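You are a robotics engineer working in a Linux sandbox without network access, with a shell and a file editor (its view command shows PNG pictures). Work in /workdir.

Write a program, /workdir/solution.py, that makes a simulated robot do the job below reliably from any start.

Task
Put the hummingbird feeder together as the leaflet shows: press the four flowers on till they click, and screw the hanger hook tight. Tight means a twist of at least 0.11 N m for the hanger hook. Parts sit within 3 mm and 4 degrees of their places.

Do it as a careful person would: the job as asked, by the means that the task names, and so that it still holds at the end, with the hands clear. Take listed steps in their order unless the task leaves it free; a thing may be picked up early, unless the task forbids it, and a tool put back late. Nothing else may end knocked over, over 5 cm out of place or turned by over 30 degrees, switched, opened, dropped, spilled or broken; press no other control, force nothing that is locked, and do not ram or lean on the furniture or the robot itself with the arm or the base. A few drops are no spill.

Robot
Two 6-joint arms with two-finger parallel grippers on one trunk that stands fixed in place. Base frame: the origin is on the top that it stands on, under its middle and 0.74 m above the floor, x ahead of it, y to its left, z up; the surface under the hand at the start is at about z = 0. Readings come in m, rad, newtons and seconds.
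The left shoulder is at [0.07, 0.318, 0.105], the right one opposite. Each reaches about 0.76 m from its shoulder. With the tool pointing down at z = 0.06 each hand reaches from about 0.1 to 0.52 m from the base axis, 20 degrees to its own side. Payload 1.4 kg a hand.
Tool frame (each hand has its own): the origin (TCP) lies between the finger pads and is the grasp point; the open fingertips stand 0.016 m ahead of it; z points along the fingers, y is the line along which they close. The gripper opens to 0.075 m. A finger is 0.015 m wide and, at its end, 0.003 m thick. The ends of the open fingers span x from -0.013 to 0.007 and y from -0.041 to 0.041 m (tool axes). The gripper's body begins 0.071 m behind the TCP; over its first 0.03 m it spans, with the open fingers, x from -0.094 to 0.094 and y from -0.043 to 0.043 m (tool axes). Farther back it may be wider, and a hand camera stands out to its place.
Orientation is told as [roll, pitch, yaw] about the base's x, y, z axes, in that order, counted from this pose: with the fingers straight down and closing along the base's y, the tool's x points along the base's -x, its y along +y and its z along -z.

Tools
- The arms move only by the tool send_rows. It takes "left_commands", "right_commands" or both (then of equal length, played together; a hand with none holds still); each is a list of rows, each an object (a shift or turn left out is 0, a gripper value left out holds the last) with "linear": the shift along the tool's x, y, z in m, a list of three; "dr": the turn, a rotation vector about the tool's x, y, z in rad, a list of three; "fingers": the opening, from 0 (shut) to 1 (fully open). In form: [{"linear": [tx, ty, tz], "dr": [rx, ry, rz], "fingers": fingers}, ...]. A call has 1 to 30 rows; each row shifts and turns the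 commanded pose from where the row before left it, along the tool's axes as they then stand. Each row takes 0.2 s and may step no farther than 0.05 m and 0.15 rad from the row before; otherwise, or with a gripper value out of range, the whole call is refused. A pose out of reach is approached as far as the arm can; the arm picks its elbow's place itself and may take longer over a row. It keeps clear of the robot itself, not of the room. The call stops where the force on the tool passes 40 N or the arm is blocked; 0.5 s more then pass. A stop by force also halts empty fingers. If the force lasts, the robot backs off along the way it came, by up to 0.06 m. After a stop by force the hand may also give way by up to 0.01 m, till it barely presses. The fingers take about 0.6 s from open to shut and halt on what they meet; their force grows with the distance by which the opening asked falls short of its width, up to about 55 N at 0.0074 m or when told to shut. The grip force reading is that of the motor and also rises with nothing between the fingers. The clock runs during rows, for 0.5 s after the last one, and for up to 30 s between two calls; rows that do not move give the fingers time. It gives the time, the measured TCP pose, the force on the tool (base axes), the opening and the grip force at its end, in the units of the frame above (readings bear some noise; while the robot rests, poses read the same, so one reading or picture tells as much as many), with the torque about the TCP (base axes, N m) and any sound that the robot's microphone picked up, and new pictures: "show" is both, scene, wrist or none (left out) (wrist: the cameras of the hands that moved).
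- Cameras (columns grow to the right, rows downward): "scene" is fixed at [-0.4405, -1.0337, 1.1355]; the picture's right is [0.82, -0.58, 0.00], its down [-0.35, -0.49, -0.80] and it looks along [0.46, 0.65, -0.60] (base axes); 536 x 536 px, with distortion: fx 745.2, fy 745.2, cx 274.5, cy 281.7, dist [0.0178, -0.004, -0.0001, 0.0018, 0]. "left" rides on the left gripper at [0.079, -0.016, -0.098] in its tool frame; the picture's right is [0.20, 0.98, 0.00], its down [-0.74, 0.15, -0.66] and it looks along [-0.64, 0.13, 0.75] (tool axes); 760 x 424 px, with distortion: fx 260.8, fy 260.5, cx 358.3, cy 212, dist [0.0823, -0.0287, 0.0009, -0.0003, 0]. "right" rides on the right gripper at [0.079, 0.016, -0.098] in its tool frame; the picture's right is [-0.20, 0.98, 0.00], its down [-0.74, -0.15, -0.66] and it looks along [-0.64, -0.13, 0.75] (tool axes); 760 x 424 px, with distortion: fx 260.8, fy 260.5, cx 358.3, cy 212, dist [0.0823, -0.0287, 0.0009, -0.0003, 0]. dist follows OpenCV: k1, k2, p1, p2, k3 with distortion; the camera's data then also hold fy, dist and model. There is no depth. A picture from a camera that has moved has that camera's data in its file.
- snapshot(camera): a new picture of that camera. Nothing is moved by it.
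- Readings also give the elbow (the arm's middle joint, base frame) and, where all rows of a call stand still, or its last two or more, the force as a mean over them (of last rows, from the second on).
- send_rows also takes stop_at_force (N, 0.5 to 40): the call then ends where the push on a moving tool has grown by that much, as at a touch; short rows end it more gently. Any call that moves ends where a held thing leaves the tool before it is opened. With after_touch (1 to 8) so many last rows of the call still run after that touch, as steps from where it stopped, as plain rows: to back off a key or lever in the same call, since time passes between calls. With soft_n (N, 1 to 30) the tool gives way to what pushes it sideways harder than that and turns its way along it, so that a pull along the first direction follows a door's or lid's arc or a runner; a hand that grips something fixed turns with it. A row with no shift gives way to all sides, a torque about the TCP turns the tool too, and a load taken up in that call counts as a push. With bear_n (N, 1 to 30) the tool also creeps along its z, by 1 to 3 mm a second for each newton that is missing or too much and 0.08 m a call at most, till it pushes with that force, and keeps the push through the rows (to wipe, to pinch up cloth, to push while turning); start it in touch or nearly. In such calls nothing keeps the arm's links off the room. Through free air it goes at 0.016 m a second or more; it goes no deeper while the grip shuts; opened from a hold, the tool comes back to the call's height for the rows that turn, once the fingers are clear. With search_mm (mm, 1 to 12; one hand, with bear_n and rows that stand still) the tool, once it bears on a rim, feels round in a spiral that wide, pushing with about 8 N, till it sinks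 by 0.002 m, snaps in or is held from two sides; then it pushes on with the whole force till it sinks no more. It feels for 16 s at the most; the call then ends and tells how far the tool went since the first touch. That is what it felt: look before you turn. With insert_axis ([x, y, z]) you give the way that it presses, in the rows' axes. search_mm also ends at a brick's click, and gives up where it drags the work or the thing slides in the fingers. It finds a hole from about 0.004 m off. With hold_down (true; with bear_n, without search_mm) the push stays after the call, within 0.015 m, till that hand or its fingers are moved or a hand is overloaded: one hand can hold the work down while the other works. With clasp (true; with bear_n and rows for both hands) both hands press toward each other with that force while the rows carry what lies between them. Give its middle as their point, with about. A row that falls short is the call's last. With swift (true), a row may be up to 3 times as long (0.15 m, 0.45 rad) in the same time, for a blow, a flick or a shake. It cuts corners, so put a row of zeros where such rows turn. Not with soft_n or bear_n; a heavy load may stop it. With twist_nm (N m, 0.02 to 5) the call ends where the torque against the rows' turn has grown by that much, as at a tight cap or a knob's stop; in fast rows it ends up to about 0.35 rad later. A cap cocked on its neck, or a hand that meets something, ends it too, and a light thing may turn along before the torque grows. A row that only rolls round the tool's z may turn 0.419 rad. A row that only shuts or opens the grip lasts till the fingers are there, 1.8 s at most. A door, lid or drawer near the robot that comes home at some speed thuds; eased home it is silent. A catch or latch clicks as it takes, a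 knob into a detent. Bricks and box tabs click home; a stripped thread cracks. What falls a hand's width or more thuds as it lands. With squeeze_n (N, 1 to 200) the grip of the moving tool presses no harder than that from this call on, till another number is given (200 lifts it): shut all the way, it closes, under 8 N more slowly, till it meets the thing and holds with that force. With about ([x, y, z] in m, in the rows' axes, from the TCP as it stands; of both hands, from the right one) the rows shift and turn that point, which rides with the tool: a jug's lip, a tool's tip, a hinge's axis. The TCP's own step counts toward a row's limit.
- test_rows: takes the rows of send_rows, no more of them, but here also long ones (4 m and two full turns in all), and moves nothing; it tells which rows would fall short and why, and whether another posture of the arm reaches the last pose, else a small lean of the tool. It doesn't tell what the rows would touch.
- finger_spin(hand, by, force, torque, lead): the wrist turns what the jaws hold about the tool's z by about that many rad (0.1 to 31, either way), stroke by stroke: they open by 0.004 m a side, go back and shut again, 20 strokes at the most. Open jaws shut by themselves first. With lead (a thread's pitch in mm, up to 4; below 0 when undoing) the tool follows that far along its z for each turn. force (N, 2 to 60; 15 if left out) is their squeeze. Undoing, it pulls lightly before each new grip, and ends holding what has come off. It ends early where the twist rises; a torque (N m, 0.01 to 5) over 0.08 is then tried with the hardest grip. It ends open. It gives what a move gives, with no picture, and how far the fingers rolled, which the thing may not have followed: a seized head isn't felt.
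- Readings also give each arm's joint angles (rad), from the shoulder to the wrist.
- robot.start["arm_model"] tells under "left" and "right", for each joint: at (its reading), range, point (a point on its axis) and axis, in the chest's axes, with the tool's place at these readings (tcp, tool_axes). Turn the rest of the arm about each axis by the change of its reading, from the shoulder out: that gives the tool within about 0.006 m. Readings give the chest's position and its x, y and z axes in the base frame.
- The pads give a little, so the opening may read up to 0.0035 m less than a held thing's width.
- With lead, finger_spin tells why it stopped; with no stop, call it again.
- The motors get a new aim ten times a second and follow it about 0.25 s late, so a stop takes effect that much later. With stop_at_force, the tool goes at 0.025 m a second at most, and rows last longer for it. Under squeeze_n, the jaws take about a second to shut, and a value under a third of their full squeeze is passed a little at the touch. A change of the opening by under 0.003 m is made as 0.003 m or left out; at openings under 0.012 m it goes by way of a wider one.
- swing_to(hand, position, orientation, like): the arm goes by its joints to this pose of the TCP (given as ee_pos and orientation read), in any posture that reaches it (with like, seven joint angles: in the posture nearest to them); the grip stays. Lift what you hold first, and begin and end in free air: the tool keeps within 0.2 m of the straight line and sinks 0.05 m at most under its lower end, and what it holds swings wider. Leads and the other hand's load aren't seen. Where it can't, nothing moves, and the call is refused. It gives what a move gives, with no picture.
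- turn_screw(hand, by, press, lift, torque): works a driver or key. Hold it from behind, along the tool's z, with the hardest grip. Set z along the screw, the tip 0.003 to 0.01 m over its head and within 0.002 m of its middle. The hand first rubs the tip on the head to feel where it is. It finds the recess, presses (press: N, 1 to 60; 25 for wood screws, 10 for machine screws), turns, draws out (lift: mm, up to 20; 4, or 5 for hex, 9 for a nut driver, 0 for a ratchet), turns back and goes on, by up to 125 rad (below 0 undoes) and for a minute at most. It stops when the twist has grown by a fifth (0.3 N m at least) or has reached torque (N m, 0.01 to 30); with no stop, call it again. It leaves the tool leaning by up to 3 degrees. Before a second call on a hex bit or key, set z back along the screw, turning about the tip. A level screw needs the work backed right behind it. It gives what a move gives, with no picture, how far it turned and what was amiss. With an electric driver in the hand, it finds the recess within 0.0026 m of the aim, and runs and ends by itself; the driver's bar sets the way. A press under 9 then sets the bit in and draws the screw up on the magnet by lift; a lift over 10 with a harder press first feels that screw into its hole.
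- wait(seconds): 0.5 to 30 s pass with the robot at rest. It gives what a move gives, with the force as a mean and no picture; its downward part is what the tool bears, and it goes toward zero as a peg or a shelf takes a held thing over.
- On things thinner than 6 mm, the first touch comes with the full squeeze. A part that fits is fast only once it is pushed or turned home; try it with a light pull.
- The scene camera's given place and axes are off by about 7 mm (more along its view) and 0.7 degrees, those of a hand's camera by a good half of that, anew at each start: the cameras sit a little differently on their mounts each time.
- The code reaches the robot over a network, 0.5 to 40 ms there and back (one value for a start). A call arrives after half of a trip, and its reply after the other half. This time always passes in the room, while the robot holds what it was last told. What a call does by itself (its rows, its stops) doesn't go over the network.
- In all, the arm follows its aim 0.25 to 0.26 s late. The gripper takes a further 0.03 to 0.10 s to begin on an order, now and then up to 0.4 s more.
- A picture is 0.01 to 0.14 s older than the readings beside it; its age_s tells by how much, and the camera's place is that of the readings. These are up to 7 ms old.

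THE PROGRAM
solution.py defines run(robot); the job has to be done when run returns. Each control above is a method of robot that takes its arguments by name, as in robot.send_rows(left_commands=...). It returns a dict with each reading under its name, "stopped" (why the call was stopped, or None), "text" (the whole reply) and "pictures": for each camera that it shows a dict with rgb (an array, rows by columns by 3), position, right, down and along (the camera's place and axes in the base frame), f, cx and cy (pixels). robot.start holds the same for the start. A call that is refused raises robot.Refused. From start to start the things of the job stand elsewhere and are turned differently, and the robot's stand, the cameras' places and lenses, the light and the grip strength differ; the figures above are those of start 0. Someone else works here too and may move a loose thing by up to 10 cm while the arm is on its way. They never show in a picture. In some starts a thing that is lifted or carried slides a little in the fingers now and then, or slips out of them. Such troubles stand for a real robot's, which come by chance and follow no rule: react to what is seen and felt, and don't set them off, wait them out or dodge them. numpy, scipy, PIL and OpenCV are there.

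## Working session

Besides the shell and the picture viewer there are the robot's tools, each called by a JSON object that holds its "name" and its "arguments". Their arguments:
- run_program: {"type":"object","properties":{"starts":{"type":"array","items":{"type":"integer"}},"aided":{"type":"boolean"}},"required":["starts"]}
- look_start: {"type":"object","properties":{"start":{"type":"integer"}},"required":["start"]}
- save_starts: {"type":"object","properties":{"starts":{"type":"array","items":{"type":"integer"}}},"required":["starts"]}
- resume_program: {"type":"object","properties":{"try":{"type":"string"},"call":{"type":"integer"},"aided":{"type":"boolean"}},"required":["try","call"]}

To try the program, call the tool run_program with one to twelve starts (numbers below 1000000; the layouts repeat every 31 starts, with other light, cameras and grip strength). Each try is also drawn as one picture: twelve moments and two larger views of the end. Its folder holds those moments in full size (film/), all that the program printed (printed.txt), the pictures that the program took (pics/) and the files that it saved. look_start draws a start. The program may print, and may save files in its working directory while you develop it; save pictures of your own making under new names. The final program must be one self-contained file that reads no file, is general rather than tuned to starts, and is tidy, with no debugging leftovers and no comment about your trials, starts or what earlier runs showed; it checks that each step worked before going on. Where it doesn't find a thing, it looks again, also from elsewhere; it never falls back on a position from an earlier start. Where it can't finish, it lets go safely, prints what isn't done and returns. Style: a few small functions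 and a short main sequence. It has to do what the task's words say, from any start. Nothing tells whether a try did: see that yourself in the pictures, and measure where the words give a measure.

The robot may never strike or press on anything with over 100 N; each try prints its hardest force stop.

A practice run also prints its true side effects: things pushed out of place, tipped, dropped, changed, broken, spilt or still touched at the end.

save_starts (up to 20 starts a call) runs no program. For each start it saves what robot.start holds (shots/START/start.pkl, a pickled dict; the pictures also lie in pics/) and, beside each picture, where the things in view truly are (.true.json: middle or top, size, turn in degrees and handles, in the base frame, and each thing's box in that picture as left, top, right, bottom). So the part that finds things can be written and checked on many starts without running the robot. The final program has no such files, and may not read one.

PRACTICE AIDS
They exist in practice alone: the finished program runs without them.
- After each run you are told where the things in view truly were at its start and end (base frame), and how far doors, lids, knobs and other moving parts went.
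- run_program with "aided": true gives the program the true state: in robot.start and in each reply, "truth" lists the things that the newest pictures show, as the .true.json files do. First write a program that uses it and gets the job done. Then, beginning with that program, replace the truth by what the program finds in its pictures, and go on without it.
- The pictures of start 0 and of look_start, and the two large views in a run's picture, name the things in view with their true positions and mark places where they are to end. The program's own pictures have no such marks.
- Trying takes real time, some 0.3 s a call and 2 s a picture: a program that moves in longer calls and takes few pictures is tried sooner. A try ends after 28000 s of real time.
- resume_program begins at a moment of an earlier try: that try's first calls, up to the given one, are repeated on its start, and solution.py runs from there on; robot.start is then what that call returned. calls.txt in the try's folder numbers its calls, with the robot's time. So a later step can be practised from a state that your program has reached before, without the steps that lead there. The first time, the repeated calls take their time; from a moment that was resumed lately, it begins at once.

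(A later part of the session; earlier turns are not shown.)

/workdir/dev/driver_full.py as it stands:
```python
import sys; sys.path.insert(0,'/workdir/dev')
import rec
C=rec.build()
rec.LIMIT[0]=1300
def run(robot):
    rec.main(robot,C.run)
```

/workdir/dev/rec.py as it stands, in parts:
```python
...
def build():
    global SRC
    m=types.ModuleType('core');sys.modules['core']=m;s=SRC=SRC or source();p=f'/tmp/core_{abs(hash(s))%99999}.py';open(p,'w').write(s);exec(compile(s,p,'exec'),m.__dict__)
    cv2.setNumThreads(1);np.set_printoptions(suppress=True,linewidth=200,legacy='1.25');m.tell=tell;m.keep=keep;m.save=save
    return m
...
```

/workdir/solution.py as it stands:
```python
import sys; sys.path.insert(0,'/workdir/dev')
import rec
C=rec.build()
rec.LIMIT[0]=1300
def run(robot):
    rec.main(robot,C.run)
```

```bash
cd /workdir && cat src/d_arm.py src/e_scene.py
```

```text
# ---------------------------------------------------------------- the arms

JOINTS = [0, 1, 3, 4, 5, 6]                                     # the third listed joint is fixed
PLAY = np.array([[-.006, 0, -.023, -.024, -.019, -.015],        # how far friction holds a joint back, each way
                 [.006, 0, .016, .021, .019, .015]])
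LOADED = np.outer([-.085, .07], [0, 1, 0, 0, 0, 0])             # and how much more for each metre of lever
STIFFNESS = np.array([80, 80, 80, 10, 10, 10])                  # N m for each rad
BACKLASH = np.array([.004, .0013, .001, .0022, .0022, .003])    # between a motor and its link
SAG = np.array([0, .035, .02, .035, .025, 0])                   # rad for each metre of lever
ERRORS = np.repeat([.035, .002, .006, .0015, .004], [6, 3, 3, 3, 3])   # spread: joints, base, flange
MOUNTS = dict(left=pose((.0787, -.0162, -.0974), rot((-.5995, -.488, 1.3035))),
              right=pose((.0787, .0162, -.0974), rot((-.5149, -.6325, 1.6897))))
REST = np.array([-.3, -.6, 1.7, 1.35, 1.57, 0])
MAST = [((0, 0, 0), (0, 0, .025), .065), ((.05, 0, 0), (-.18, 0, .6), .03)]     # ends, and radius with a margin
FOOT = [((0, -.072, .033), (0, .072, .033), .058), ((0, 0, .03), (.006, 0, .12), .059)]     # of each arm


class Trouble(Exception):
    """A step did not work out as it should have."""


class Stop(Trouble):
    """An arm was stopped on its way."""


class Slip(Trouble):
    """What was between the fingers has left them."""


class Arm:
    """One arm, steered by its joint angles, with a model of how its tool differs from the readings."""

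    def __init__(self, robot, hand, pair):
        self.robot, self.hand, self.side, self.pair = robot, hand, 1 if hand == 'left' else -1, pair
        model, chest = robot.start['arm_model'][hand], np.array(robot.start['chest position'])
        self.zero, self.limits, axes, points = (
            np.array(model[key])[JOINTS] for key in ('at', 'range', 'axis', 'point'))
        self.axes, self.points = axes / norm(axes, axis=1, keepdims=True), points + chest
        self.twists = np.zeros((6, 4, 4))
        self.twists[:, :3, :3] = np.cross(np.eye(3), self.axes[:, None])
        self.twists[:, :3, 3] = np.cross(self.points, self.axes)
        self.end = pose(model['tcp'] + chest, rot(rotvec(np.transpose(model['tool_axes']))))
        self.base = self.points[0] * [1, 1, 0]
        self.errors, self.bias, self.mount, self.aim = np.zeros(len(ERRORS)), 0 * PLAY, MOUNTS[hand], None
        self.load, self.held = None, None       # the part in the fingers, and its pose in the tool's frame
        self.hold, self.source = None, None     # the grip on that part, and the tool's pose where it was taken
        self.clicks, self.barred = 0, []        # the clicks heard, and the postures to keep away from
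        self.camera = Picture(robot.start['pictures'][hand])
        self.read(robot.start)

    def links(self, joints):
        """The tool's pose as the motors tell it, and each joint's axis and place; for one posture or many."""
        angles = (joints - self.zero)[..., None, None]
        frames = np.eye(4) + np.sin(angles) * self.twists + (1 - np.cos(angles)) * (self.twists @ self.twists)
        for k in range(1, 6):
            frames[..., k, :, :] = frames[..., k - 1, :, :] @ frames[..., k, :, :]
        axes, points = ((frames[..., :3, :3] @ x[..., None])[..., 0] for x in (self.axes, self.points))
        return frames[..., 5, :, :] @ self.end, axes, points + frames[..., :3, 3]

    def chain(self, joints):
        """The tool's pose as the motors tell it, and its Jacobian."""
        tool, axes, points = self.links(joints)
        return tool, np.concatenate([np.cross(axes, tool[..., None, :3, 3] - points), axes], -1).swapaxes(-1, -2)

    def wrist(self, joints):
        """Points all over the wrist and the forearm's end, at each of some postures."""
        points = self.links(joints)[2]
        points[:, 2] += .7 * (points[:, 3] - points[:, 2])
        return (points[:, 2:, None] + lathe((0, -42), (30, -30), (42, 0), corners=6)).reshape(len(joints), -1, 3)

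    def cramp(self, joints, points):
        """By how much points of the tool come too near the robot itself, at each of some postures."""
        tools, _, places = self.links(joints)
        bars = [(base + a, base + b, radius) for base in (self.base, self.base * [1, -1, 1]) for a, b, radius in FOOT]
        points, bars = apply(tools, points), [*bars, *MAST, (places[:, 1:2], places[:, 2:3], .054)]
        return np.max([np.maximum(radius - from_bar(points, a, b).min(1), 0) for a, b, radius in bars], 0)

    def model(self, joints, lead=0, change=0):
        """The tool's true pose, with the aim ahead of the joints by lead, and its Jacobian."""
        slope, errors = self.chain(joints)[1], self.errors + change
        bent = joints + errors[:6] - SAG * slope[..., 2, :] - BACKLASH * np.clip(lead / .008, -1, 1)
        return moved(np.eye(4), errors[6:12]) @ self.chain(bent)[0] @ moved(np.eye(4), errors[12:]), slope

    @staticmethod
    def invert(forward, goal, joints, count=6):
        """The joint angles for a pose, or for its place alone by the first three; NaN if there are none."""
        for _ in range(20):
            frame, slope = forward(joints)
            turn = np.cross(frame[..., :3, :3], goal[..., :3, :3], axis=-2).sum(-1) / 2
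            miss = np.concatenate([goal[..., :3, 3] - frame[..., :3, 3], turn], -1)[..., :count, None]
            if abs(miss).max() < 2e-5:
                break
            slope = slope[..., :count, :] * (np.arange(6) < count)
            across = slope.swapaxes(-1, -2)
            step = np.linalg.solve(across @ slope + 1e-6 * np.eye(6), across @ miss)[..., 0]
            joints = joints + step / np.maximum(1, 2 * abs(step).max(-1, keepdims=True))
        error = abs(frame - goal)[..., 0 if count == 6 else 3:].max((-1, -2))
        return np.where(error[..., None] < 1e-3, joints, np.nan)

    def reach(self, goals):
        """The joint angles that bring the tool to these poses; NaN where it is out of reach."""
        way = goals[..., :3, 3] - self.base
        guess = np.zeros(way.shape[:-1] + (6,)) + [0, .4, 1.4, 1.2, np.pi / 2, 0]
        guess[..., 0] = -self.side * np.arctan2(way[..., 1], way[..., 0])
        joints = self.invert(self.model, goals, guess)
        free = self.margin(joints) > .04
        for posture in self.barred:
            free &= ~(norm(joints - posture, axis=-1) < .3)
        return np.where(free[..., None], joints, np.nan)

    def bulk(self, opening=.075):
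        """Points all over the hand and its load, in the tool's frame."""
        return np.concatenate([hand(self.side, opening), *self.cargo()])

    def play(self, joints):
        return PLAY + self.bias + LOADED * max(abs(self.chain(joints)[1][2, 1]), .15)

    def margin(self, joints):
        return (np.ptp(self.limits, axis=1) / 2 - abs(joints - self.limits.mean(1))).min(-1)

    @property
    def tool(self):
        return self.model(self.joints, self.aim - self.joints)[0]

    def read(self, reply):
        self.reply, self.opening = reply, reply[self.hand + '_grip_width']
        self.clicks += 'snap' in reply.get('text', '')
        axes = Rotation.from_euler('xyz', reply[self.hand + '_orientation']).as_matrix() @ DOWN
        joints = np.array(reply[self.hand + '_joint angles'])[JOINTS]
        finer = self.invert(self.chain, pose(reply[self.hand + '_ee_pos'], axes), joints)
        self.joints = finer if abs(finer - joints).max() < .02 else joints
        if self.aim is None:
            self.aim = self.joints

    def relax(self):
        """Put the aim where the joints are, so that it is known again."""
        self.aim = self.joints
        with suppress(self.robot.Refused):
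            self.read(self.robot.swing_to(hand=self.hand, position=self.reply[self.hand + '_ee_pos'],
                                          orientation=self.reply[self.hand + '_orientation']))

    def rows(self, postures):
        frames = self.chain(np.array(postures))[0]
        steps = [gap(np.eye(4), inv(a) @ b) for a, b in zip(frames, frames[1:])]
        return [dict(linear=step[:3].tolist(), dr=step[3:].tolist()) for step in steps]

    def test(self, path):
        return self.robot.test_rows(**{self.hand + '_commands': self.rows([self.aim, *path])})['text']

    def allows(self, joints):
        """Whether the arm can take a posture without meeting the robot; if not, it is barred from plans."""
        free = '7 (row' not in self.test(np.linspace(self.aim, joints, 8)[1:])
        if not free:
            self.barred.append(joints)
            print('   barred', joints.round(2))  # DEV
        return free

    def call(self, rows):
        for first in range(0, len(rows), 30):
            self.read(self.robot.send_rows(**{self.hand + '_commands': rows[first:first + 30]}))
            if self.reply['stopped'] or 'out of reach' in self.reply['text']:
                reason = self.reply['stopped'] or 'out of reach'
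                print([line for line in self.reply['text'].split('\n') if 'out of' in line])  # DEV
                if 'would meet' in self.reply['text']:
                    self.barred.append(self.aim)
                for arm in self.pair:
                    arm.relax()
                raise (Slip if 'left the tool' in reason else Stop)(f'the {self.hand} arm was stopped: {reason}')

    def send(self, aims, opening=None, rest=1):
        """Lead the joints through these aims."""
        rows = []
        for aim in np.clip(aims, self.limits[:, 0] + .002, self.limits[:, 1] - .002):
            for count in range(2, 200):
                steps = self.rows(np.linspace(self.aim, aim, count))
                if all(norm(step['linear']) < .049 and norm(step['dr']) < .149 for step in steps):
                    break
            rows, self.aim = rows + steps, aim
        if opening is not None:
            rows[0]['fingers'] = min(1., opening / .075)
        self.call(rows + [{}] * rest)

    def follow(self, path, pace=1., **options):
        """Ease the joints along a path, with the aim so far ahead as friction holds them back."""
        path = np.array([self.joints, *path])
        if np.isnan(path).any():
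            raise Trouble(f'the {self.hand} arm cannot reach that far')
        steps = np.diff(path, axis=0)
        motion = (self.chain(path[1:])[1] @ steps[..., None])[..., 0]
        effort = np.max([norm(motion[:, :3], axis=1) / .04, norm(motion[:, 3:], axis=1) / .13,
                         abs(steps).max(1) / .13], 0)
        marks = np.r_[0, np.cumsum(effort + 1e-6)]
        shares = (1 - np.cos(np.linspace(0, np.pi, int(1.5 * marks[-1] / pace) + 3))) / 2
        path = np.transpose([np.interp(shares * marks[-1], marks, angles) for angles in path.T])
        lead, aims = self.aim - self.joints, []
        for last, joints in zip(path, path[1:]):
            lead = np.clip(lead + 12 * (joints - last), *self.play(joints))
            aims.append(joints + lead)
        self.send(aims, **options)
        sliding = (lead == self.play(joints)) & ((self.joints - path[0]) * [[-1], [1]] > .005)
        self.bias = np.clip(self.bias + .4 * sliding * np.clip(joints - self.joints, -.01, .01), -.015, .015)

    def line(self, goal):
        """The joints' path for a straight way of the tool to a pose; it leans where the wrist is at its end."""
        def forward(joints):
            return self.model(joints, lead)

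        start, path, lead = self.tool, [self.joints], self.aim - self.joints
        way = gap(start, goal)
        count = int(max(norm(way[:3]) / .02, norm(way[3:]) / .1)) + 1
        for share in np.arange(1, count + 1) / count:
            frame = moved(start, share * way)
            joints = self.invert(forward, frame, path[-1])
            if self.margin(joints) < .02:
                joints = self.invert(forward, frame, np.clip(joints, *(self.limits + [.02, -.02]).T), 3)
            path.append(joints)
            if np.isnan(joints).any():
                break
            lead = np.clip(lead + 12 * (joints - path[-2]), *self.play(joints))
        return path[1:]

    def move(self, goal, pace=.6, **options):
        """Take the tool straight to a pose; a stop just short of it will do."""
        try:
            self.follow(self.line(goal), pace, **options)
        except Stop:
            if apart(self.tool, goal) > .012:
                raise

    def route(self, joints, height, near, dodges):
        """A path to a posture that keeps the tool this high, and this near the arm's base if it is long.

        At either end the tool may dodge the robot, by a step toward the middle of the arm's range.
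        """
        def climb(posture, dodge):
            way = self.model(posture)[0][:3, 3] - self.base
            radius, angle, top = np.hypot(*way[:2]), bearing(way), max(way[2], height)
            wider = radius + np.clip(.24 - radius, 0, dodge)
            front = angle - np.clip(angle, -dodge / radius, dodge / radius)
            return [np.r_[radius, angle, way[2], posture],
                    np.r_[wider, front, way[2] + dodge / 4, posture],
                    np.r_[wider - .3 * (top - way[2]) * (radius > .4), front, top, posture],
                    np.r_[min(max(wider, .2), near), front, top, posture]]

        corners = climb(self.joints, dodges[0]) + climb(joints, dodges[1])[::-1]
        if abs(corners[0][1] - corners[-1][1]) < .45 and near > .3:
            del corners[3:5]
        stops = np.concatenate([np.linspace(a, b, 9)[1:] for a, b in zip(corners, corners[1:])])
        goals = np.array([pose(self.base + r * heading(angle) + z * UP) for r, angle, z in stops[:, :3]])
        path = stops[:, 3:]
        for _ in range(4):
            wrist = np.clip(stops[:, 4:7].sum(1) - path[:, 1:3].sum(1), -1.45, 1.45)
            path = self.invert(self.model, goals, np.c_[path[:, :3], wrist, path[:, 4:]], 3)
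        return np.array([*path[self.margin(path) > .02], joints])

    def travel(self, joints, height, **options):
        """Go to a posture by the first route that keeps the hand and its load clear of the robot."""
        points = self.bulk()
        paths = [self.route(joints, height + more, near, dodges)
                 for *dodges, more, near in product((0, .08), (0, .08), (0, .08), (.34, .22, .15))]
        paths.sort(key=lambda path: round(1000 * (self.cramp(path, points) ** 2).sum(), 2))
        path = next((path for path in paths if 'would meet' not in self.test(path[1::2])), paths[0])
        if path is not paths[0] or self.cramp(path, points).max() > .002: print('   route', [p is path for p in paths].index(True), self.cramp(path, points).max().round(3))  # DEV
        self.follow(path, **options)

    def strain(self, joints, force, point=(0, 0, 0)):
        """The aim with which a point of the tool presses straight down by this force at a posture."""
        tool, slope = self.chain(joints)
        bend = -force * (slope[2] + np.cross(slope[3:].T, tool[:3, :3] @ point)[:, 2]) / STIFFNESS
        return joints + bend + .7 * np.clip(bend, *self.play(joints))

    def grip(self, opening):
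        with suppress(Stop):
            self.call([dict(fingers=min(1., opening / .075))])

    def holds(self):
        return -min(.005, .7 * self.hold.width) < self.opening - self.hold.width < min(.003, .3 * self.hold.width)

    def cargo(self):
        """The pieces of the load, in the tool's frame."""
        return [apply(self.held, piece) for piece in self.load.shape.pieces] if self.load else []

    def screen(self, pieces=()):
        """The mask of what the hand and these pieces in it hide from its camera."""
        return grown(self.camera.paint([*jaws(self.opening), PALM, *pieces], inv(self.mount))[0], 3)

    def twist(self):
        """The torque of the wrist's motor, clockwise as seen from above."""
        wrench = np.r_[self.reply[self.hand + '_contact_force'], self.reply[self.hand + '_moment']]
        return self.side * wrench @ self.chain(self.joints)[1][:, 5]

    def picture(self):
        """A picture from the hand's camera, taken once the arm stands still."""
        for _ in range(4):
            before = self.joints
            self.read(self.robot.wait(seconds=.5))
            if abs(self.joints - before).max() < .0015:
                break
        return self.robot.snapshot(camera=self.hand)['pictures'][self.hand]


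# ---------------------------------------------------------------- finding things

CELL = .004
GRID = np.stack(np.meshgrid(np.arange(-.2, .9, CELL), np.arange(-.9, .9, CELL), [0], indexing='ij'), -1)[:, :, 0]


def spread(frame, shifts, turns):
    """The covariance of a pose that may be shifted along and turned about a frame's axes."""
    axes = np.kron(np.eye(2), frame[:3, :3])
    return axes @ np.diag(np.r_[shifts, turns] ** 2) @ axes.T


def on_table(shape, shift, height):
    """The covariance of the pose of a part that lies on the table."""
    if shape is HOOK:
        return spread(np.eye(4), (shift, shift, height + .003), [.1] * 3)
    return spread(np.eye(4), (shift, shift, height), [3 * height] * 3)


def on_grid(plan, points):
    return sample(plan, (points - GRID[0, 0])[..., 1::-1] / CELL)


def distance(mask):
    """How far each cell of a mask lies from the nearest cell outside it."""
    return CELL * cv2.distanceTransform(np.uint8(mask), cv2.DIST_L2, 5)


def annulus_mean(plan, inner, outer):
    """Each cell's mean over a ring round it; NaN where less than half of that ring is seen."""
    steps = np.arange(-int(outer / CELL), int(outer / CELL) + 1) * CELL
    radius = np.hypot(steps, steps[:, None])
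    kernel = np.float32((radius >= inner) & (radius <= outer))
    total, seen = (cv2.filter2D(np.float32(x), -1, kernel / kernel.sum(), borderType=cv2.BORDER_CONSTANT)
                   for x in (np.nan_to_num(plan), np.isfinite(plan)))
    return total / np.where(seen > .55, seen, np.nan)


def lying(plan, nut):
    """The hook's pose, from the place of its nut and the way in which the plan shows a thin line."""
    def ridge(angle):
        line = nut[:3, 3] + np.arange(.016, .064, CELL)[:, None] * heading(angle)
        middle, left, right = on_grid(plan, line + np.array([0, -.008, .008])[:, None, None] * heading(angle + rad(90)))
        return np.clip(np.nan_to_num(middle - np.maximum(left, right)), -.1, .1).mean()

    angle = max(rad(np.arange(0, 360, 3)), key=ridge)
    axes = np.c_[heading(angle + rad(90)), UP, heading(angle)]
    return pose(nut[:3, 3] + .013 * UP - .016 * heading(angle), axes) if ridge(angle) > .02 else None


class Sighting:
    """A shape's pose as one picture showed it; it moves along as the arm's errors are learnt."""

    def __init__(self, view, shape, fit, quality):
        self.arm, self.joints, self.lead, self.shape = view.arm, view.joints, view.lead, shape
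        self.frame, self.share, self.quality, self.range = fit.frame, fit.share, quality, norm(fit.frame[:3, 3])
        axes, doubt = np.kron(np.eye(2), view.eye[:3, :3]), inv(fit.information + 30 * np.eye(6))
        self.doubt, self.rest = axes @ doubt @ axes.T, axes @ doubt @ fit.pull

    def pose(self, change=0):
        return self.arm.model(self.joints, self.lead, change)[0] @ self.arm.mount @ self.frame

    @cached_property
    def slope(self):
        now = self.pose()
        return np.transpose([gap(now, self.pose(change)) for change in 1e-4 * np.eye(len(ERRORS))]) / 1e-4


class View(Picture):
    """A picture together with the posture of the arm that took it."""

    def __init__(self, arm, data=None):
        super().__init__(data or arm.picture())
        self.arm, self.opening, self.hidden = arm, arm.opening, arm.screen()
        self.joints, self.lead = arm.joints, arm.aim - arm.joints

    @property
    def eye(self):
        return self.arm.model(self.joints, self.lead)[0] @ self.arm.mount

    def without(self, part):
        """This view with a part hidden."""
        view = copy(self)
        view.hidden = self.hidden + self.paint(part.shape.pieces, inv(self.eye) @ part.pose)[0]
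        return view

    def plan(self, image, height):
        """An image as seen from above on a level plane; NaN where it is hidden or seen too flatly."""
        eye, pixels = self.eye, np.full(GRID.shape[:2] + (2,), -9.)
        near = norm(GRID[..., :2] - eye[:2, 3], axis=2) < 2.2 * (eye[2, 3] - height)
        points = apply(inv(eye), GRID[near] + height * UP)
        pixels[near] = np.where(points[:, 2:] > .02, self.project(points), -9)
        return sample(np.where(self.hidden, np.nan, image), pixels)

    def search(self, shape, height=.003):
        """Sightings of all that looks like this shape lying on the table."""
        colour, contrast, inner, outer, levels = shape.sign
        image = np.maximum(self.maps[colour], np.percentile(self.maps[colour][self.hidden == 0], 20))
        plans = [self.plan(image, level) for level in levels]
        score = np.nan_to_num(np.min([annulus_mean(plan, inner, outer)
                                      - annulus_mean(plan, outer + .006, 1.2 * outer + .015) for plan in plans], 0))
        peaks = (score > .25 * contrast) & (score == grown(score, int(max(outer, .015) / CELL)))
        guesses = [pose(GRID[x, y]) for x, y in np.argwhere(peaks)[np.argsort(-score[peaks])[:12]]]
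        if shape is HOOK:
            guesses = [lying(plans[0], guess) for guess in guesses]
        return [self.locate(shape, guess, on_table(shape, .012, height)) for guess in guesses if guess is not None]

    def locate(self, shape, guess, doubt, turns=None):
        """The best fit of a shape near a pose; doubt is that pose's covariance, its own turn aside."""
        eye = self.eye
        frame, axes = inv(eye) @ guess, np.kron(np.eye(2), eye[:3, :3])
        reach = np.clip(1.3 * self.focus[0] * doubt.diagonal()[:3].max() ** .5 / norm(frame[:3, 3]), 5, 30)
        doubt = axes.T @ doubt @ axes + spread(frame, (0, 0, 0), (0, 0, .3))
        fit = self.fit(shape, frame, doubt, self.hidden, np.geomspace(reach, 4, int(reach / 5) + 2))
        if fit.share > .25:
            spins = [spun(rad(angle)) for angle in turns or shape.turns]
            fits = [self.fit(shape, frame @ spin, doubt, self.hidden, (5, 3), fit.frame @ spin) for spin in spins]
            worth = [fit.share + .07 * fit.holes for fit in fits]
            best = np.argmax([worth[0] + .015 * max(len(shape.holes), 1), *worth[1:]])
            fit = self.fit(shape, frame @ spins[best], doubt, self.hidden, (3, 2, 2), fits[best].frame)
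        return Sighting(self, shape, fit, fit.share * np.clip(self.contrast(shape, fit.frame), 0, 1))

    def contrast(self, shape, frame):
        """How far a shape's colour stands out from what is round it; 1 is as far as it should."""
        (colour, usual), hidden, mask = shape.sign[:2], self.hidden, 0
        for name, pieces in shape.layers:
            hidden, mask = hidden + mask, self.paint(pieces, frame)[0]
            if name == colour:
                break
        inside, outside = (self.maps[colour][part > hidden] for part in (mask, grown(mask, 6) - grown(mask, 2)))
        if min(len(inside), len(outside)) <= 15:
            return 0
        glare = 50 if shape is FLOWER else 35       # the percentage of it that may be bleached
        return (np.percentile(inside, glare) - np.median(outside)) / usual


def find_mount(views):
    """Where the camera sits on the hand, from the open fingers in the mean of some pictures."""
    picture = Picture({**views[0].data, 'rgb': np.mean([view.data['rgb'] for view in views], 0)})
    frame, lever = inv(MOUNTS[views[0].arm.hand]), np.eye(6)
    lever[:3, 3:] = np.cross(np.eye(3), frame[:3, 3]).T
    doubt = lever @ spread(np.eye(4), (.003, .003, .006), [.005] * 3) @ lever.T
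    fingers = Shape('fingers', [('dark', jaws(views[0].opening))])
    fits = [picture.fit(fingers, frame, doubt, picture.paint([PALM], frame)[0],
                        (16, 12, 8, 5, 3, 2, 2), raised(frame, depth)) for depth in (-.007, 0, .007)]
    return inv(max(fits, key=lambda fit: fit.share).frame)


def calibrate(arms, tracks):
    """Fit the arms' errors so that the sightings in each track agree and stand level on the table."""
    count = len(ERRORS)
    prior = np.r_[np.tile(ERRORS, len(arms)), np.ones(2 * len(tracks))] ** -2
    for _ in range(2):
        misses, slopes = [], []
        for k, track in enumerate(tracks):
            poses = [sighting.pose() for sighting in track]
            middle = np.mean(poses, 0)[:3, 3] * [1, 1, 0]
            for sighting, found in zip(track, poses):
                slope, first = np.zeros((5, len(prior))), count * arms.index(sighting.arm)
                slope[:, first:first + count] = sighting.slope[:5]
                slope[[0, 1], count * len(arms) + 2 * k + np.arange(2)] = -1
                noise = np.diag(np.repeat([.0003 + .003 * sighting.range, .004], [3, 2]) ** 2)
                white = inv(np.linalg.cholesky(sighting.doubt[:5, :5] + noise))
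                miss = np.r_[found[:3, 3] - middle, np.cross(UP, found[:3, 2])[:2]]
                misses.append(white @ (miss + sighting.rest[:5]))
                slopes.append(white @ slope)
        if not misses:
            return
        misses, slopes = np.array(misses), np.array(slopes)
        drift, weight = np.r_[np.ravel([arm.errors for arm in arms]), np.zeros(2 * len(tracks))], np.ones(len(misses))
        for scale in (30, 15, 8, 5, 3, 3, 3, 3):
            weighted = (slopes * weight[:, None, None]).reshape(-1, len(prior)).T
            step = -np.linalg.solve(weighted @ slopes.reshape(-1, len(prior)) + np.diag(prior),
                                    weighted @ misses.ravel() + prior * drift)
            weight = 1 / (1 + ((misses + slopes @ step) ** 2).sum(1) / scale ** 2)
        for arm, change in zip(arms, step[:count * len(arms)].reshape(-1, count)):
            arm.errors = arm.errors + change


def rank(sightings):
    """The sightings that are good enough, the best first."""
    return sorted((seen for seen in sightings if seen.quality > .45), key=lambda seen: -seen.quality / (seen.range + 1))


def group(sightings, within):
    """Sightings gathered by place, the best supported group first."""
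    groups = []
    for sighting in rank(sightings):
        place = sighting.pose()[:2, 3]
        near = [track for middle, track in groups if norm(middle - place) < within]
        if near:
            near[0].append(sighting)
        else:
            groups.append((place, [sighting]))
    return sorted((track for _, track in groups), key=support, reverse=True)


def support(track):
    return sum(sighting.quality ** 4 for sighting in track)


def find_clutter(views, taken):
    """Likely heights of all that is not plain table top; taken marks where the parts lie."""
    rough = []
    for view in views:
        red, green, blue = np.log(np.moveaxis(view.maps['rgb'], -1, 0) + 8)
        plans = [view.plan(image, 0) for image in (green, 3 * (red - green), 3 * (blue - green))]
        rough.append(norm([plan - annulus_mean(plan, 0, .016) for plan in plans], axis=0))
    rough = np.ma.median(np.ma.masked_invalid(rough), 0).filled(.3)
    rough = cv2.GaussianBlur(np.minimum(rough, .3), (0, 0), 1)
    taken = distance(~taken) < .022
    plain = taken | (rough < np.median(rough[~taken & (distance(~taken) < .03)]) + .05)
    labels = cv2.connectedComponents(np.uint8(distance(plain) > .02))[1]
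    free = plain & (distance(~np.isin(labels, labels[taken & (labels > 0)])) < .03)
    _, labels, sizes, _ = cv2.connectedComponentsWithStats(np.uint8(distance(~free) > .012))
    large = np.float32((labels > 0) & (sizes[labels, cv2.CC_STAT_AREA] * CELL ** 2 > .01) & (GRID[..., 0] > .2))
    behind = np.nanmax([on_grid(large, share * GRID) for share in np.arange(.6, 1, .01)], 0) > .5
    free &= taken | ~behind
    return np.minimum(.02 * ~free + 2 * distance(~free), .28).astype(np.float32)
```

```bash
cd /workdir && cat src/f_bench.py; cat dev/mk.sh; cat dev/rec.py
```

```text
# ---------------------------------------------------------------- the bench and all that is on it

SWEEPS = [[[rad(turn), *lift, 1.35, 1.65] for turn in there] + [[rad(turn), *lift, 1.79, -1.65] for turn in back]
          for lift, there, back in (((-.6, 1.7, 1.35), (-60, -25, 10, 45, 80), (85, 42, -2, -45)),      # near the base
                                    ((0, 1.1, 1.45), (-55, -20, 20, 60), (65, 25, -15, -50)))]          # farther out
KIT = (RING, COVER, FLOWER, FLOWER, FLOWER, FLOWER, MOAT, HOOK)
SPINS = np.array([spun(rad(angle)) for angle in range(0, 360, 15)])
HOVER, CLEAR = .05, .022
PADS = np.array([-.002, 0, .008])       # where the fingers pinch
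ROLL = np.array([-.044, 0, -.065])      # where the wrist's roll axis leaves the palm
HOOK_GRASPS = [(HOOK.grip, along, .011, [0]) for along in (.06, .075, .045)] + [     # grip, place, depth, skews
    (Grip(.003, .0245, .045, .3), .019, .008, [0]), (Grip(.003, .003, .055, 1.5), .058, .011, [0, -22, 22, -44, 44])]
SWEEP, SLACK = 1.57, .28                # the wrist's roll each way, and how far the hook's loop trails it


@dataclass(eq=False)
class Part:
    shape: Shape
    pose: np.ndarray
    track: list         # its sightings since it last moved
    failed: tuple = ()  # the grips with which it did not come along

    def points(self):
        return apply(self.pose, np.concatenate(self.shape.pieces))


@dataclass
class Plan:
    cost: float
    arm: Arm = None
    grip: Grip = None
    pitch: float = 0
    grasp: np.ndarray = None    # the tool's pose where it takes the part
    release: np.ndarray = None  # and where it lets go of it


def pinch(place, yaw, pitch, tips):
    """The tool's pose with its pads at a place, leaning about the line along which they close."""
    axes = rot(yaw * UP) @ DOWN @ rot((0, -pitch, 0))
    height = tips + .008 * np.cos(pitch) + .0084 * abs(np.sin(pitch))
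    return pose(np.r_[place[:2], height] - axes @ PADS, axes)


def astride(arm, top, rolls):
    """Postures with the hand as upright as can be and the middle of its palm, where it rolls, at a place."""
    turns = [rot(bearing(top - arm.base) * UP) @ DOWN @ rot((0, -lean, 0)) for lean in rad(range(7))]
    joints = arm.reach(np.array([pose(top - axes @ ROLL, axes) for axes in turns]))
    return np.array([np.r_[joints[np.isfinite(joints[:, 0]).argmax(), :5], -arm.side * roll] for roll in rolls])


def grasps(part, pitch):
    """Ways to take a part: grips, each with poses of the tool that leave the part sitting alike in the hand."""
    frame, grip = part.pose, part.shape.grip
    if part.shape is HOOK:
        return [(grip, [pinch(place, bearing(side * frame[:, 2]) + skew, pitch, max(grip.tips, place[2] - depth))
                        for skew in rad(skews)])
                for grip, along, depth, skews in HOOK_GRASPS for place in [apply(frame, along * UP)]
                for side in (-1, 1)]
    if part.shape is STANDING:
        groups = [[(apply(frame, .09 * UP), bearing(side * frame[:, 0]))] for side in (1, -1)]
    elif part.shape is RING:
        gaps = bearing(frame[:, 0]) + rad(np.arange(22.5, 360, 45))
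        groups = [[(frame[:3, 3] + .0955 * heading(at), at + side) for at in gaps] for side in rad((90, -90))]
    else:
        groups = [[(frame[:3, 3], yaw) for yaw in rad(range(0, 360, 15))]]
    return [(grip, [pinch(place, yaw, pitch, grip.tips) for place, yaw in group]) for group in groups]


def raise_map(heights, pieces):
    for piece in pieces:
        corners = cv2.convexHull(np.int32((piece - GRID[0, 0])[:, 1::-1] / CELL * 16))
        heights = np.maximum(heights, cv2.fillConvexPoly(0 * heights, corners, float(piece[:, 2].max()), 8, 4))
    return heights


def crowding(points, heights):
    """How near each of these sets of points comes to the table and to things on it."""
    near = sum(weight * np.maximum(np.nanmax(on_grid(grown(heights, cells), points) - points[..., 2], 1), 0)
               for cells, weight in ((0, 60), (2, 20), (5, 5)))
    return near + 1000 * np.maximum(.001 - points[..., 2].min(1), 0)


class Bench:
    """What is known of the table, the parts and the arms."""

    def __init__(self, robot):
        self.robot, self.arms = robot, []
        self.arms += [Arm(robot, hand, self.arms) for hand in ('left', 'right')]
        self.parts, self.tracks, self.fitted, self.tight = [], [], [], False
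        self.missed = []        # shapes and poses at which a close look found nothing
        self.clutter, self.table = np.zeros(GRID.shape[:2], np.float32), False

    def part(self, *shapes):
        """The loose part of such a shape that lies nearest to the feeder."""
        parts = [part for part in self.parts if part.shape in shapes]
        if not parts:
            raise Trouble(f'the {shapes[0].name} is not to be seen')
        return min(parts, key=lambda part: norm((part.pose - self.feeder.pose)[:2, 3]))

    @property
    def feeder(self):
        return self.parts[0]

    def sweep(self, arm, postures):
        """Views from those of the postures that are neither over anything tall nor far to the side of the parts."""
        views, tools = [], arm.chain(np.array(postures))[0]
        free = on_grid(self.clutter, apply(tools, arm.bulk())).max(1) < .15
        free &= arm.side * tools[:, 1, 3] < max([.51] + [arm.side * part.pose[1, 3] for part in self.parts])
        with suppress(Stop):
            for posture in np.array(postures)[free]:
                arm.follow([posture], 1.3)
                views.append(View(arm))
        arm.follow([np.r_[arm.joints[0], REST[1:4], arm.joints[4:]], REST], 1.3)
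        return views

    def survey(self):
        """Look all over the table with both hands, and again from elsewhere if a part is not found."""
        views, tracks, self.clutter = [], self.tracks, 0 * self.clutter
        for arm in self.arms:
            arm.relax()
            arm.follow([np.r_[arm.joints[0], REST[1:]]])
        for postures in SWEEPS:
            for arm in self.arms:
                views += self.sweep(arm, postures)
                arm.mount = find_mount([view for view in views if view.arm is arm])
            for view in views:
                view.hidden = view.arm.screen()
            self.tracks = [*tracks]
            self.study(views)
            if self.parts:
                self.chart(views)
            sure = [part for part in self.parts if support(part.track) > (.3 if part.shape.name == HOOK.name else 1)]
            if len(sure) + len(self.fitted) > len(KIT) and not self.missed:
                break
        if not self.parts:
            raise Trouble('the dish is not to be seen')

    def chart(self, views):
        """Map the clutter, and the part of the table that is known to bear things."""
        taken = self.heights(clutter=False) > 0
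        for part in self.parts:
            taken |= (norm(GRID - part.pose[:3, 3], axis=2) < part.shape.radius) & (part.shape is not HOOK)
        self.clutter, hull = find_clutter(views, taken), cv2.convexHull(np.argwhere(taken | self.table)[:, ::-1])
        self.table = cv2.fillConvexPoly(np.uint8(taken), hull, 1) > 0

    def make_way(self, arm):
        """Draw the other arm back."""
        for other in self.arms:
            if other is not arm and abs(other.joints - REST).max() > .2:
                self.travel(other, REST)

    def travel(self, arm, joints, **options):
        """Take an arm to a posture, with its hand and load passing over the other parts."""
        points = arm.bulk(arm.opening)
        hang = max(-(points @ tool[2, :3]).min() for tool in arm.chain(np.array([arm.joints, joints]))[0])
        top = max([TIP] + [part.points()[:, 2].max() for part in self.parts if part is not arm.load])
        arm.travel(joints, top + CLEAR + hang, **options)

    def study(self, views):
        """Find the feeder and the parts that are still to go on it, the large ones first; learn the arms' errors."""
        def check(seen, height):
            guess, doubt = grounded(seen.shape, seen.pose()), on_table(seen.shape, .012, height)
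            others = [view for view in views if view.joints is not seen.joints]
            return rank([seen] + [view.locate(seen.shape, guess, doubt, (0,)) for view in others])

        def worth(track):
            nuts = [(FLOWER, part.track[0].pose() @ pose(.019 * UP)) for part in self.parts if part.shape is HOOK]
            best, doubts = track[0], self.missed + nuts     # the hook's nut looks much like a flower
            misses = sum(norm((best.pose() - at)[:2, 3]) < .03 for shape, at in doubts if shape is best.shape)
            return sum(seen.quality ** 10 for seen in track) / 30 ** misses

        def find(kind, height, within):
            shapes, count = [kind] + [STANDING] * (kind is HOOK), wanted.count(kind)
            tracks = group([seen for view in views for shape in shapes for seen in view.search(shape, height)], within)
            tracks = [track if support(track) > 1.5 else check(track[0], height) for track in tracks[:count + 3]]
            print('   ', kind.name, [round(support(t), 2) for t in tracks])  # DEV
            tracks = sorted((track for track in tracks if support(track) > .2), key=worth, reverse=True)[:count]
            self.tracks += tracks * (kind is not HOOK)
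            return [Part(track[0].shape, None, track) for track in tracks]

        def settle():
            calibrate(self.arms, self.tracks)
            print('found', [(p.shape.name[-4:], round(float(support(p.track)), 1)) for p in self.parts])  # DEV
            for part in self.parts:
                part.pose = grounded(part.shape, part.track[0].pose())

        wanted, self.parts = [assembly(self.fitted) if self.fitted else DISH, *KIT[len(self.fitted):]], []
        self.parts += find(wanted[0], .015, .1)
        if not self.parts:
            return
        self.parts += [part for kind in (RING, COVER) if kind in wanted for part in find(kind, .015, .1)]
        settle()
        views = [view.without(self.feeder) for view in views]
        for kind in filter(wanted.count, (HOOK, FLOWER, MOAT)):
            self.parts += find(kind, .003, .025)
        settle()

    def join(self, part, seat):
        """Count a part to the feeder, whose frame is squared to the base anew."""
        feeder, turn = self.feeder, spun(bearing(self.feeder.pose[:, 0]))
        self.fitted = [(shape, turn @ at) for shape, at in self.fitted]
        self.fitted.append((part.shape, pose(apply(turn, seat[:3, 3])) @ spun(bearing(part.pose[:, 0]))))
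        self.parts.remove(part)
        for arm in self.arms:
            arm.barred = []
        feeder.shape = assembly(self.fitted)
        feeder.pose = pose((part if part.shape in (RING, COVER) else feeder).pose[:3, 3] * [1, 1, 0])

    def heights(self, *skip, clutter=True):
        """How high things stand on each cell of the table, with some room over the rod's tip."""
        robot = [box((-37, 37), (-109, 109), [70]) + arm.base for arm in self.arms]
        robot += [lathe((50, 60)), lathe((20, 300))]
        parts = [apply(part.pose, piece) for part in self.parts if part not in skip for piece in part.shape.pieces]
        parts += [apply(self.feeder.pose, lathe((4.7, 104)))] * (self.feeder not in skip)
        return raise_map(self.clutter * clutter, robot + parts)

    def effort(self, arm, tools, rise, openings, heights):
        """How hard it is for an arm to bring its tool straight down to each of these poses."""
        joints, costs = arm.reach(np.array([tools, raised(tools, rise)])), np.full(len(tools), np.inf)
        able = np.isfinite(joints).all((0, 2))
        if able.any():
            joints, points = joints[:, able], hand(arm.side, *openings)
            costs[able] = (crowding(np.concatenate([apply(tools[able], points), arm.wrist(joints[0])], 1), heights)
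                           + (np.maximum(*(arm.cramp(postures, points) for postures in joints)) / .009) ** 2
                           + ((.05 / arm.margin(joints)) ** 2 + .03 * joints[..., 5] ** 2 + .1 * joints[..., 1] ** 2
                              + (.45 / joints[..., 2]) ** 4).max(0))
        return costs

    def awkward(self, arm):
        """How hard it is for an arm to roll its hand over the feeder."""
        postures = astride(arm, apply(self.feeder.pose, (TIP + CROWN) * UP), np.linspace(-SWEEP, SWEEP + SLACK, 12))
        if np.isnan(postures).any():
            return np.inf
        tools, points = arm.model(postures)[0], arm.bulk()
        costs = crowding(apply(tools, points), self.heights(self.feeder)) + 100 * arm.cramp(postures, points)
        return costs.max() + 20 * norm(tools[6, :2, 2])

    def plan(self, part, goals, rise, toll=0, pitches=range(-20, 50, 10), lean=2):
        """The easiest way to take a part and to lower it by rise onto one of the goals, each with its toll."""
        heights, best = self.heights(part), Plan(np.inf)
        for pitch in sorted(rad(pitches), key=abs):
            for grip, tools in grasps(part, pitch):
                tools, shutting = np.array(tools), np.linspace(grip.width, grip.gape, 4)
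                swept = [piece for opening in shutting for piece in jaws(opening)[:4]]
                if part.shape is HOOK:
                    swept += [apply(inv(tools[0]) @ raised(part.pose, .003), np.outer((.01, .03, .09, .115), UP))]
                least = 3 * crowding(apply(tools, np.concatenate(swept)), heights) + lean * pitch ** 2
                least += grip.toll + part.failed.count(grip)
                for arm in self.arms if least.min() + np.min(toll) < best.cost else ():
                    costs = least + self.effort(arm, tools, HOVER, shutting[::3], heights)
                    grasp, cost = tools[costs.argmin()], costs.min()
                    if cost + np.min(toll) < best.cost:
                        releases = goals @ inv(part.pose) @ tools[0]
                        costs = cost + toll + self.effort(arm, releases, rise, shutting[::3], heights)
                        if costs.min() < best.cost:
                            best = Plan(costs.min(), arm, grip, pitch, grasp, releases[costs.argmin()])
        return best

    def homes(self):
        """The arms that have the feeder within easy reach, or else the nearest one."""
        ranges = [norm(arm.base - self.feeder.pose[:3, 3]) for arm in self.arms]
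        return [arm for arm, far in zip(self.arms, ranges) if far <= max(min(ranges), .345)]

    def room(self, part):
        """The toll for putting a part on each cell of the table, by how little room it has there."""
        heights = self.heights(part)
        room = distance(heights == 0) - part.shape.radius
        if part is self.feeder:
            room = np.minimum(distance(heights == 0) + .02, distance(heights < .2) - .08) - RING.radius
        for other in self.parts:
            if other is not part and (other is self.feeder or other.shape is RING):
                room = np.minimum(room, norm(GRID - other.pose[:3, 3], axis=2) - RING.radius - part.shape.radius)
        return np.float32(.01 / np.maximum(room - .01, 1e-6))

    def plan_shift(self, part, stand=False):
        """The easiest way to move a part to a free place that suits an arm near the feeder."""
        bases, room = np.array([arm.base for arm in self.homes()]), self.room(part)
        places = GRID[::7, ::7][self.table[::7, ::7]]
        tolls = 30 * (norm(places - bases[:, None], axis=2) - .28) ** 2 + on_grid(room, places[None])
        cells = np.argsort(tolls.min(0))[:60]
        centred = np.eye(4) if stand else pose(-centre(part) * [1, 1, 0]) @ grounded(part.shape, part.pose)
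        goals = np.concatenate([pose(place) @ SPINS @ centred for place in places[cells]])
        tolls = np.repeat(tolls[:, cells], len(SPINS), axis=1)
        if stand:
            return self.plan(part, goals, HOVER, tolls.min(0), (35,), 0)
        if part.shape is HOOK:
            outward = goals[:, :3, 3] - bases[:, None]
            tolls += 3 * np.maximum((goals[:, :3, 2] * outward).sum(2) / norm(outward, axis=2) + .7, 0) ** 2
            tolls += on_grid(room, apply(goals, np.outer((.015, .1), UP))).max(1)
        return self.plan(part, goals, HOVER, tolls.min(0), range(-40, 60, 10))

    def vantages(self, arm, part, tool):
        """Postures near a tool pose from which a part is seen well, each from another side; the best first."""
        across = rot((bearing(tool[:, 1]) - rad(90)) * UP)
        tools = np.array([pose(across @ (-x, y, z)) @ tool @ pose(axes=rot((0, -lean, 0))) for y, x, (z, lean)
                          in product((-.12, -.06, 0, .06, .12), (-.04, 0, .04, .08), ((0, 0), (.04, 0), (.025, .2)))])
        eyes, clear = inv(tools @ arm.mount) @ part.pose, 1 - arm.screen(arm.cargo())
        clear[:15], clear[-15:] = 0, 0
        costs = [1.5 * apart(tool, other) + 3 * norm(gap(tool, other)[3:]) ** 2 for other in tools]
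        costs += .5 * self.effort(arm, tools, 0, [.075], self.heights())
        features = [np.concatenate(pieces) for _, pieces in [*part.shape.layers, (None, part.shape.holes)] if pieces]
        for points in features:
            costs -= np.nan_to_num(sample(clear, arm.camera.project(apply(eyes, points)))).mean(1) / len(features)
        best = sorted((min(side, key=costs.item) for side in np.arange(len(tools)).reshape(5, -1)), key=costs.item)
        print('   vantage', (gap(tool, tools[best[0]])[:3] @ across).round(3), costs[best[:3]].round(2))  # DEV
        return [arm.reach(tools[k]) for k in best[:3] if costs[k] < costs.min() + .7]

    def note(self, part, view, seen):
        """Take a sighting as a part's pose; learn from it if the part lies flat on the table."""
        if part.shape is not HOOK and (part.shape is not RING or seen.pose()[2, 3] < .01):
            if not part.track or norm((seen.pose() - part.track[-1].pose())[:2, 3]) > .02:
                part.track = []
                self.tracks.append(part.track)
            part.track.append(seen)
            calibrate(self.arms, self.tracks)
            seen = view.locate(part.shape, grounded(part.shape, seen.pose()), on_table(part.shape, .005, .002), (0,))
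        part.pose = seen.pose()

    def spot(self, part, view, shift=.012):
        """Find a part in a view, where it was or, if it may have been shifted far, anywhere near."""
        guess, doubt = grounded(part.shape, part.pose), on_table(part.shape, shift, .004)
        guesses = [guess] + [pose(.01 * heading(angle)) @ guess for angle in range(6) if part.shape is DISH]
        seen = max((view.locate(part.shape, guess, doubt, (0,) if shift < .01 else None) for guess in guesses),
                   key=lambda seen: seen.share)
        print('   spot', part.shape.name, round(seen.quality, 2), round(seen.share, 2), (1000 * (seen.pose() - part.pose)[:3, 3]).round(1))  # DEV
        keep(view, 'spot%.0f' % (100 * seen.quality))  # DEV
        if seen.share < .7 and shift > .01:
            others = [other.pose[:2, 3] for other in self.parts if other.shape is part.shape and other is not part]
            found = [seen for seen in (view if part is self.feeder else view.without(self.feeder)).search(part.shape)
                     if seen.quality > .5 and norm(seen.pose()[:2, 3] - guess[:2, 3]) < .12 + 2 * part.shape.radius
                     and all(norm(seen.pose()[:2, 3] - at) > .02 for at in others)]
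            seen = max([seen, *found], key=lambda seen: seen.share)
        found = seen.share > (.5 if part is self.feeder else .6) and seen.quality > .3
        if found:
            self.note(part, view, seen)
        return found


def centre(part):
    return apply(part.pose, (part.shape is HOOK) * .055 * UP)


def grounded(shape, frame):
    """The nearest pose in which a part lies on the table."""
    if shape is HOOK:
        return raised(frame, np.clip(apply(frame, .019 * UP)[2], .0124, .023) - apply(frame, .019 * UP)[2])
    return pose(frame[:3, 3] * [1, 1, 0], rot(bearing(frame[:, 0]) * UP))


#!/bin/bash
# builds the self-contained program
cd /workdir; python - <<'P'
import sys; sys.path.insert(0,'dev')
import rec
open('solution.py','w').write(rec.source(dev=False).rstrip()+'\n')
P
python -m py_compile solution.py && wc solution.py; python -m pyflakes solution.py 2>&1 | head; awk 'length>120' solution.py | wc -l
"""dev wrapper: logs every call; builds the module from src"""
import os
os.environ.setdefault('OPENBLAS_NUM_THREADS','1')
import glob,pickle,time,sys,types,re,io
import numpy as np,cv2
def source(dev=True):
    s=''.join(open(f).read() for f in sorted(glob.glob('/workdir/src/*.py')))
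    return s if dev else ''.join(l for l in s.splitlines(True) if '# DEV' not in l)
SRC=None
def build():
    global SRC
    m=types.ModuleType('core');sys.modules['core']=m;s=SRC=SRC or source();p=f'/tmp/core_{abs(hash(s))%99999}.py';open(p,'w').write(s);exec(compile(s,p,'exec'),m.__dict__)
    cv2.setNumThreads(1);np.set_printoptions(suppress=True,linewidth=200,legacy='1.25');m.tell=tell;m.keep=keep;m.save=save
    return m
CUR=None;LIMIT=[1100];N=[0];SHOTS=[]
def truth_of(R,name,near=None):
    T=[t for t in (R.truth or []) if t['name']==name]
    if not T: return None
    return T[0] if near is None else min(T,key=lambda t:np.linalg.norm(np.array(t['centre'])-near))
def tell(arm,tag,goal,part=None):
    import core as C
    R=arm.robot;e=C.gap(goal,arm.tool);r=arm.reply;h=arm.hand;x='';part=part or arm.load
    d=truth_of(R,'nectar dish')
    if part is not None and R.truth:
        est=(arm.tool@arm.held if arm.load else part.pose)[:3,3];t=truth_of(R,part.shape.name,est)
        if t:
            x=f"| true z {t['foot_top_z'][0]*1e3:.0f} tilt {t['tilt']}"
            if d and np.hypot(*(np.array(t['centre'])-d['centre'])[:2])<.08:
                o=np.array(t['centre'])-d['centre'];c=truth_of(R,'feeder cover')
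                if part.shape is C.FLOWER and c: o=min((np.array(t['centre'])-c['centre']-.0476*C.heading(np.radians(c['yaw']+45+90*k)) for k in range(4)),key=lambda v:np.hypot(*v[:2]))
                x+=f" off {(o[:2]*1e3).round().astype(int)} dish {d['centre'][:2]} t{d['tilt']}"
    elif d and tag.startswith(('roll','stroke')):
        t=truth_of(R,'hanger hook')
        if t: x=f"| z {t['foot_top_z'][0]*1e3:.0f} t{t['tilt']} yaw {t['yaw']:.0f} rel {(t['yaw']-d['yaw'])%360:.0f} dish {d['centre'][:2]} t{d['tilt']}"
    snd=[l for l in r['text'].split('\n') if not l.startswith(('left_','right_','chest','t:','left joints','right joints'))]
    print(f"  [{R.n} {R.t:.0f}s] {tag} e{(e[:3]*1e3).round(1)} {np.degrees(np.linalg.norm(e[3:])):.1f}d f{np.round(r[h+'_contact_force']).astype(int)} w{arm.opening*1e3:.1f}",x,*snd)
def keep(view,tag):
    import core as C
    R=view.dev_rows;uv=R[:,6:8]
    if not len(uv): return
    b=np.array([*np.maximum(uv.min(0)-15,0),*(uv.max(0)+15)]).astype(int)
    im=view.data['rgb'][b[1]:b[3],b[0]:b[2],::-1];k=min(470/im.shape[1],330/im.shape[0]);im=cv2.resize(im,None,fx=k,fy=k,interpolation=cv2.INTER_CUBIC)
    for q,o in zip(uv,R[:,5]): cv2.circle(im,tuple(np.round((q-b[:2])*k+(k-1)/2).astype(int)),1,(0,255,0) if abs(o)<1 else (255,0,0),-1)
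    cv2.putText(im,f'{view.arm.robot.n} {tag}',(3,14),0,.5,(255,255,255));N[0]+=1;cv2.imwrite(f'fit{N[0]:03d}_{tag}.jpg',im)
class Rec:
    def __init__(s,robot,n=0):
        global CUR;CUR=s
        s.r=robot;s.start=robot.start;s.n0=n;s.Refused=robot.Refused;s.log=[];s.t0=time.time();s.truth=robot.start.get('truth');s.t=robot.start.get('t');s.n=n
    def __getattr__(s,name):
        if name.startswith('__'): raise AttributeError(name)
        def call(**kw):
            if len(s.log)>LIMIT[0]: raise KeyboardInterrupt('call limit')
            r=getattr(s.r,name)(**kw);s.n+=1;s.truth=r.get('truth',s.truth);s.t=r.get('t',s.t)
            s.log.append((name,kw,{k:v for k,v in r.items() if k!='pictures'}));return r
        return call
    def dump(s): open('core.txt','w').write(SRC);pickle.dump(({k:v for k,v in s.start.items() if k!='pictures'},s.log),open('log.pkl','wb'))
SHAPES=('DISH','RING','COVER','FLOWER','MOAT','HOOK','STANDING')
class P(pickle.Pickler):
    def persistent_id(s,o):
        import core
        if type(o) is core.Picture: return ('cam',{k:(v if k!='rgb' else None) for k,v in o.data.items()})
        if isinstance(o,Rec): return 'robot'
        for n in SHAPES:
            if o is getattr(core,n): return n
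class U(pickle.Unpickler):
    def persistent_load(s,k):
        import core
        if isinstance(k,tuple): return core.Picture({**k[1],'rgb':np.zeros((424,760,3),np.uint8)})
        return s.robot if k=='robot' else getattr(core,k)
def save(R,tag,*state,**kw):
    if kw: report(state[0])
    P(open(f'ck_{tag}.pkl' if not os.path.exists(f'ck_{tag}.pkl') and tag!='trouble' else f'ck_{tag}_{R.n}.pkl','wb')).dump((R.n,state));print(f'== checkpoint {tag} call {R.n} t {R.t:.0f} cpu {time.process_time():.0f} real {time.time()-R.t0:.0f}')
def restore(R,path):
    u=U(open(path,'rb'));u.robot=R;R.n,state=u.load();return state
class Replay:
    """a robot that answers from a run's log"""
    class Refused(Exception): pass
    def __init__(s,run):
        s.start,s.log=pickle.load(open(run+'/log.pkl','rb'));s.k=0
        s.start['pictures']={h:load_pic(f'{run}/pics/000_{h}.png') for h in('left','right') if os.path.exists(f'{run}/pics/000_{h}.png')}
        s.pics=[f for f in sorted(glob.glob(run+'/pics/*.png'),key=lambda f:int(os.path.basename(f).split('_')[0])) if not os.path.basename(f).startswith('000')]
    def __getattr__(s,name):
        if name.startswith('__'): raise AttributeError(name)
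        def call(**kw):
            n,k,r=s.log[s.k];s.k+=1;assert n==name,(s.k,n,name)
            if n=='snapshot': r={**r,'pictures':{kw['camera']:load_pic(s.pics.pop(0))}}
            return r
        return call
def load_pic(f):
    import json
    d=json.load(open(f[:-4]+'.json'));d['rgb']=cv2.imread(f)[:,:,::-1].copy();d['file']=f;return d

def main(robot,job,ck=None,loud=0):
    """runs job(R,*state); all output goes to log.txt, only '==' lines and the end to stdout"""
    import contextlib,traceback
    R=Rec(robot);state=restore(R,ck) if ck else ();out=io.StringIO()
    try:
        with contextlib.redirect_stdout(out): job(R,*state)
    except BaseException as e: out.write(traceback.format_exc())
    finally:
        R.dump();T=out.getvalue();open('log.txt','w').write(T);L=T.strip().split('\n')
        print(' '.join(l.split()[2]+'@'+l.split()[4] if l[0]=='=' else '<'+l[9:70]+'>' for l in L if l.startswith(('== check','Trouble:')) and not l.startswith('== checkpoint s')),'|',L[-1][:150])
def report(B):
    import core as C
    for p in B.parts:
        t=truth_of(CUR,p.shape.name,p.pose[:3,3]);c=C.apply(p.pose,.0585*C.UP) if p.shape is C.HOOK else p.pose[:3,3]
        if t: print(p.shape.name[-5:],((c-t['centre'])[:2]*1e3).round(),end='; ')
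    print()
```

```bash
cd /workdir && for r in 036 037 038 039 040; do echo -n "$r: "; ls -d runs/${r}_* | sed 's/.*start//' | while read s; do echo -n "$s(L$((s%31))) "; done; echo; done; ls -d runs/*start* | sed 's/.*start//' | sort -n | uniq | awk '{c[$1%31]++} END{for(i=0;i<31;i++) printf "%d:%d ", i, c[i]}'
```

```text
036: 0(L0) 1(L1) 17(L17) 2(L2) 25(L25) 29(L29) 3(L3) 4(L4) 
037: 100(L7) 105(L12) 108(L15) 110(L17) 113(L20) 116(L23) 117(L24) 121(L28) 122(L29) 93(L0) 95(L2) 99(L6) 
038: 125(L1) 127(L3) 129(L5) 132(L8) 133(L9) 134(L10) 135(L11) 137(L13) 142(L18) 145(L21) 150(L26) 151(L27) 
039: 157(L2) 166(L11) 167(L12) 171(L16) 172(L17) 173(L18) 174(L19) 177(L22) 178(L23) 180(L25) 181(L26) 185(L30) 
040: 172(L17) 
0:3 1:3 2:5 3:3 4:3 5:3 6:3 7:3 8:3 9:4 10:3 11:4 12:4 13:3 14:3 15:3 16:3 17:4 18:4 19:3 20:3 21:4 22:3 23:5 24:3 25:3 26:4 27:3 28:2 29:3 30:3 
```

```bash
cd /workdir && cp dev/driver_full.py solution.py && rm -rf /tmp/src_041 && cp -r src /tmp/src_041 && python -c "
import sys; sys.path.insert(0,'dev')
import rec; rec.build(); print('ok')"
```

```text
ok
```

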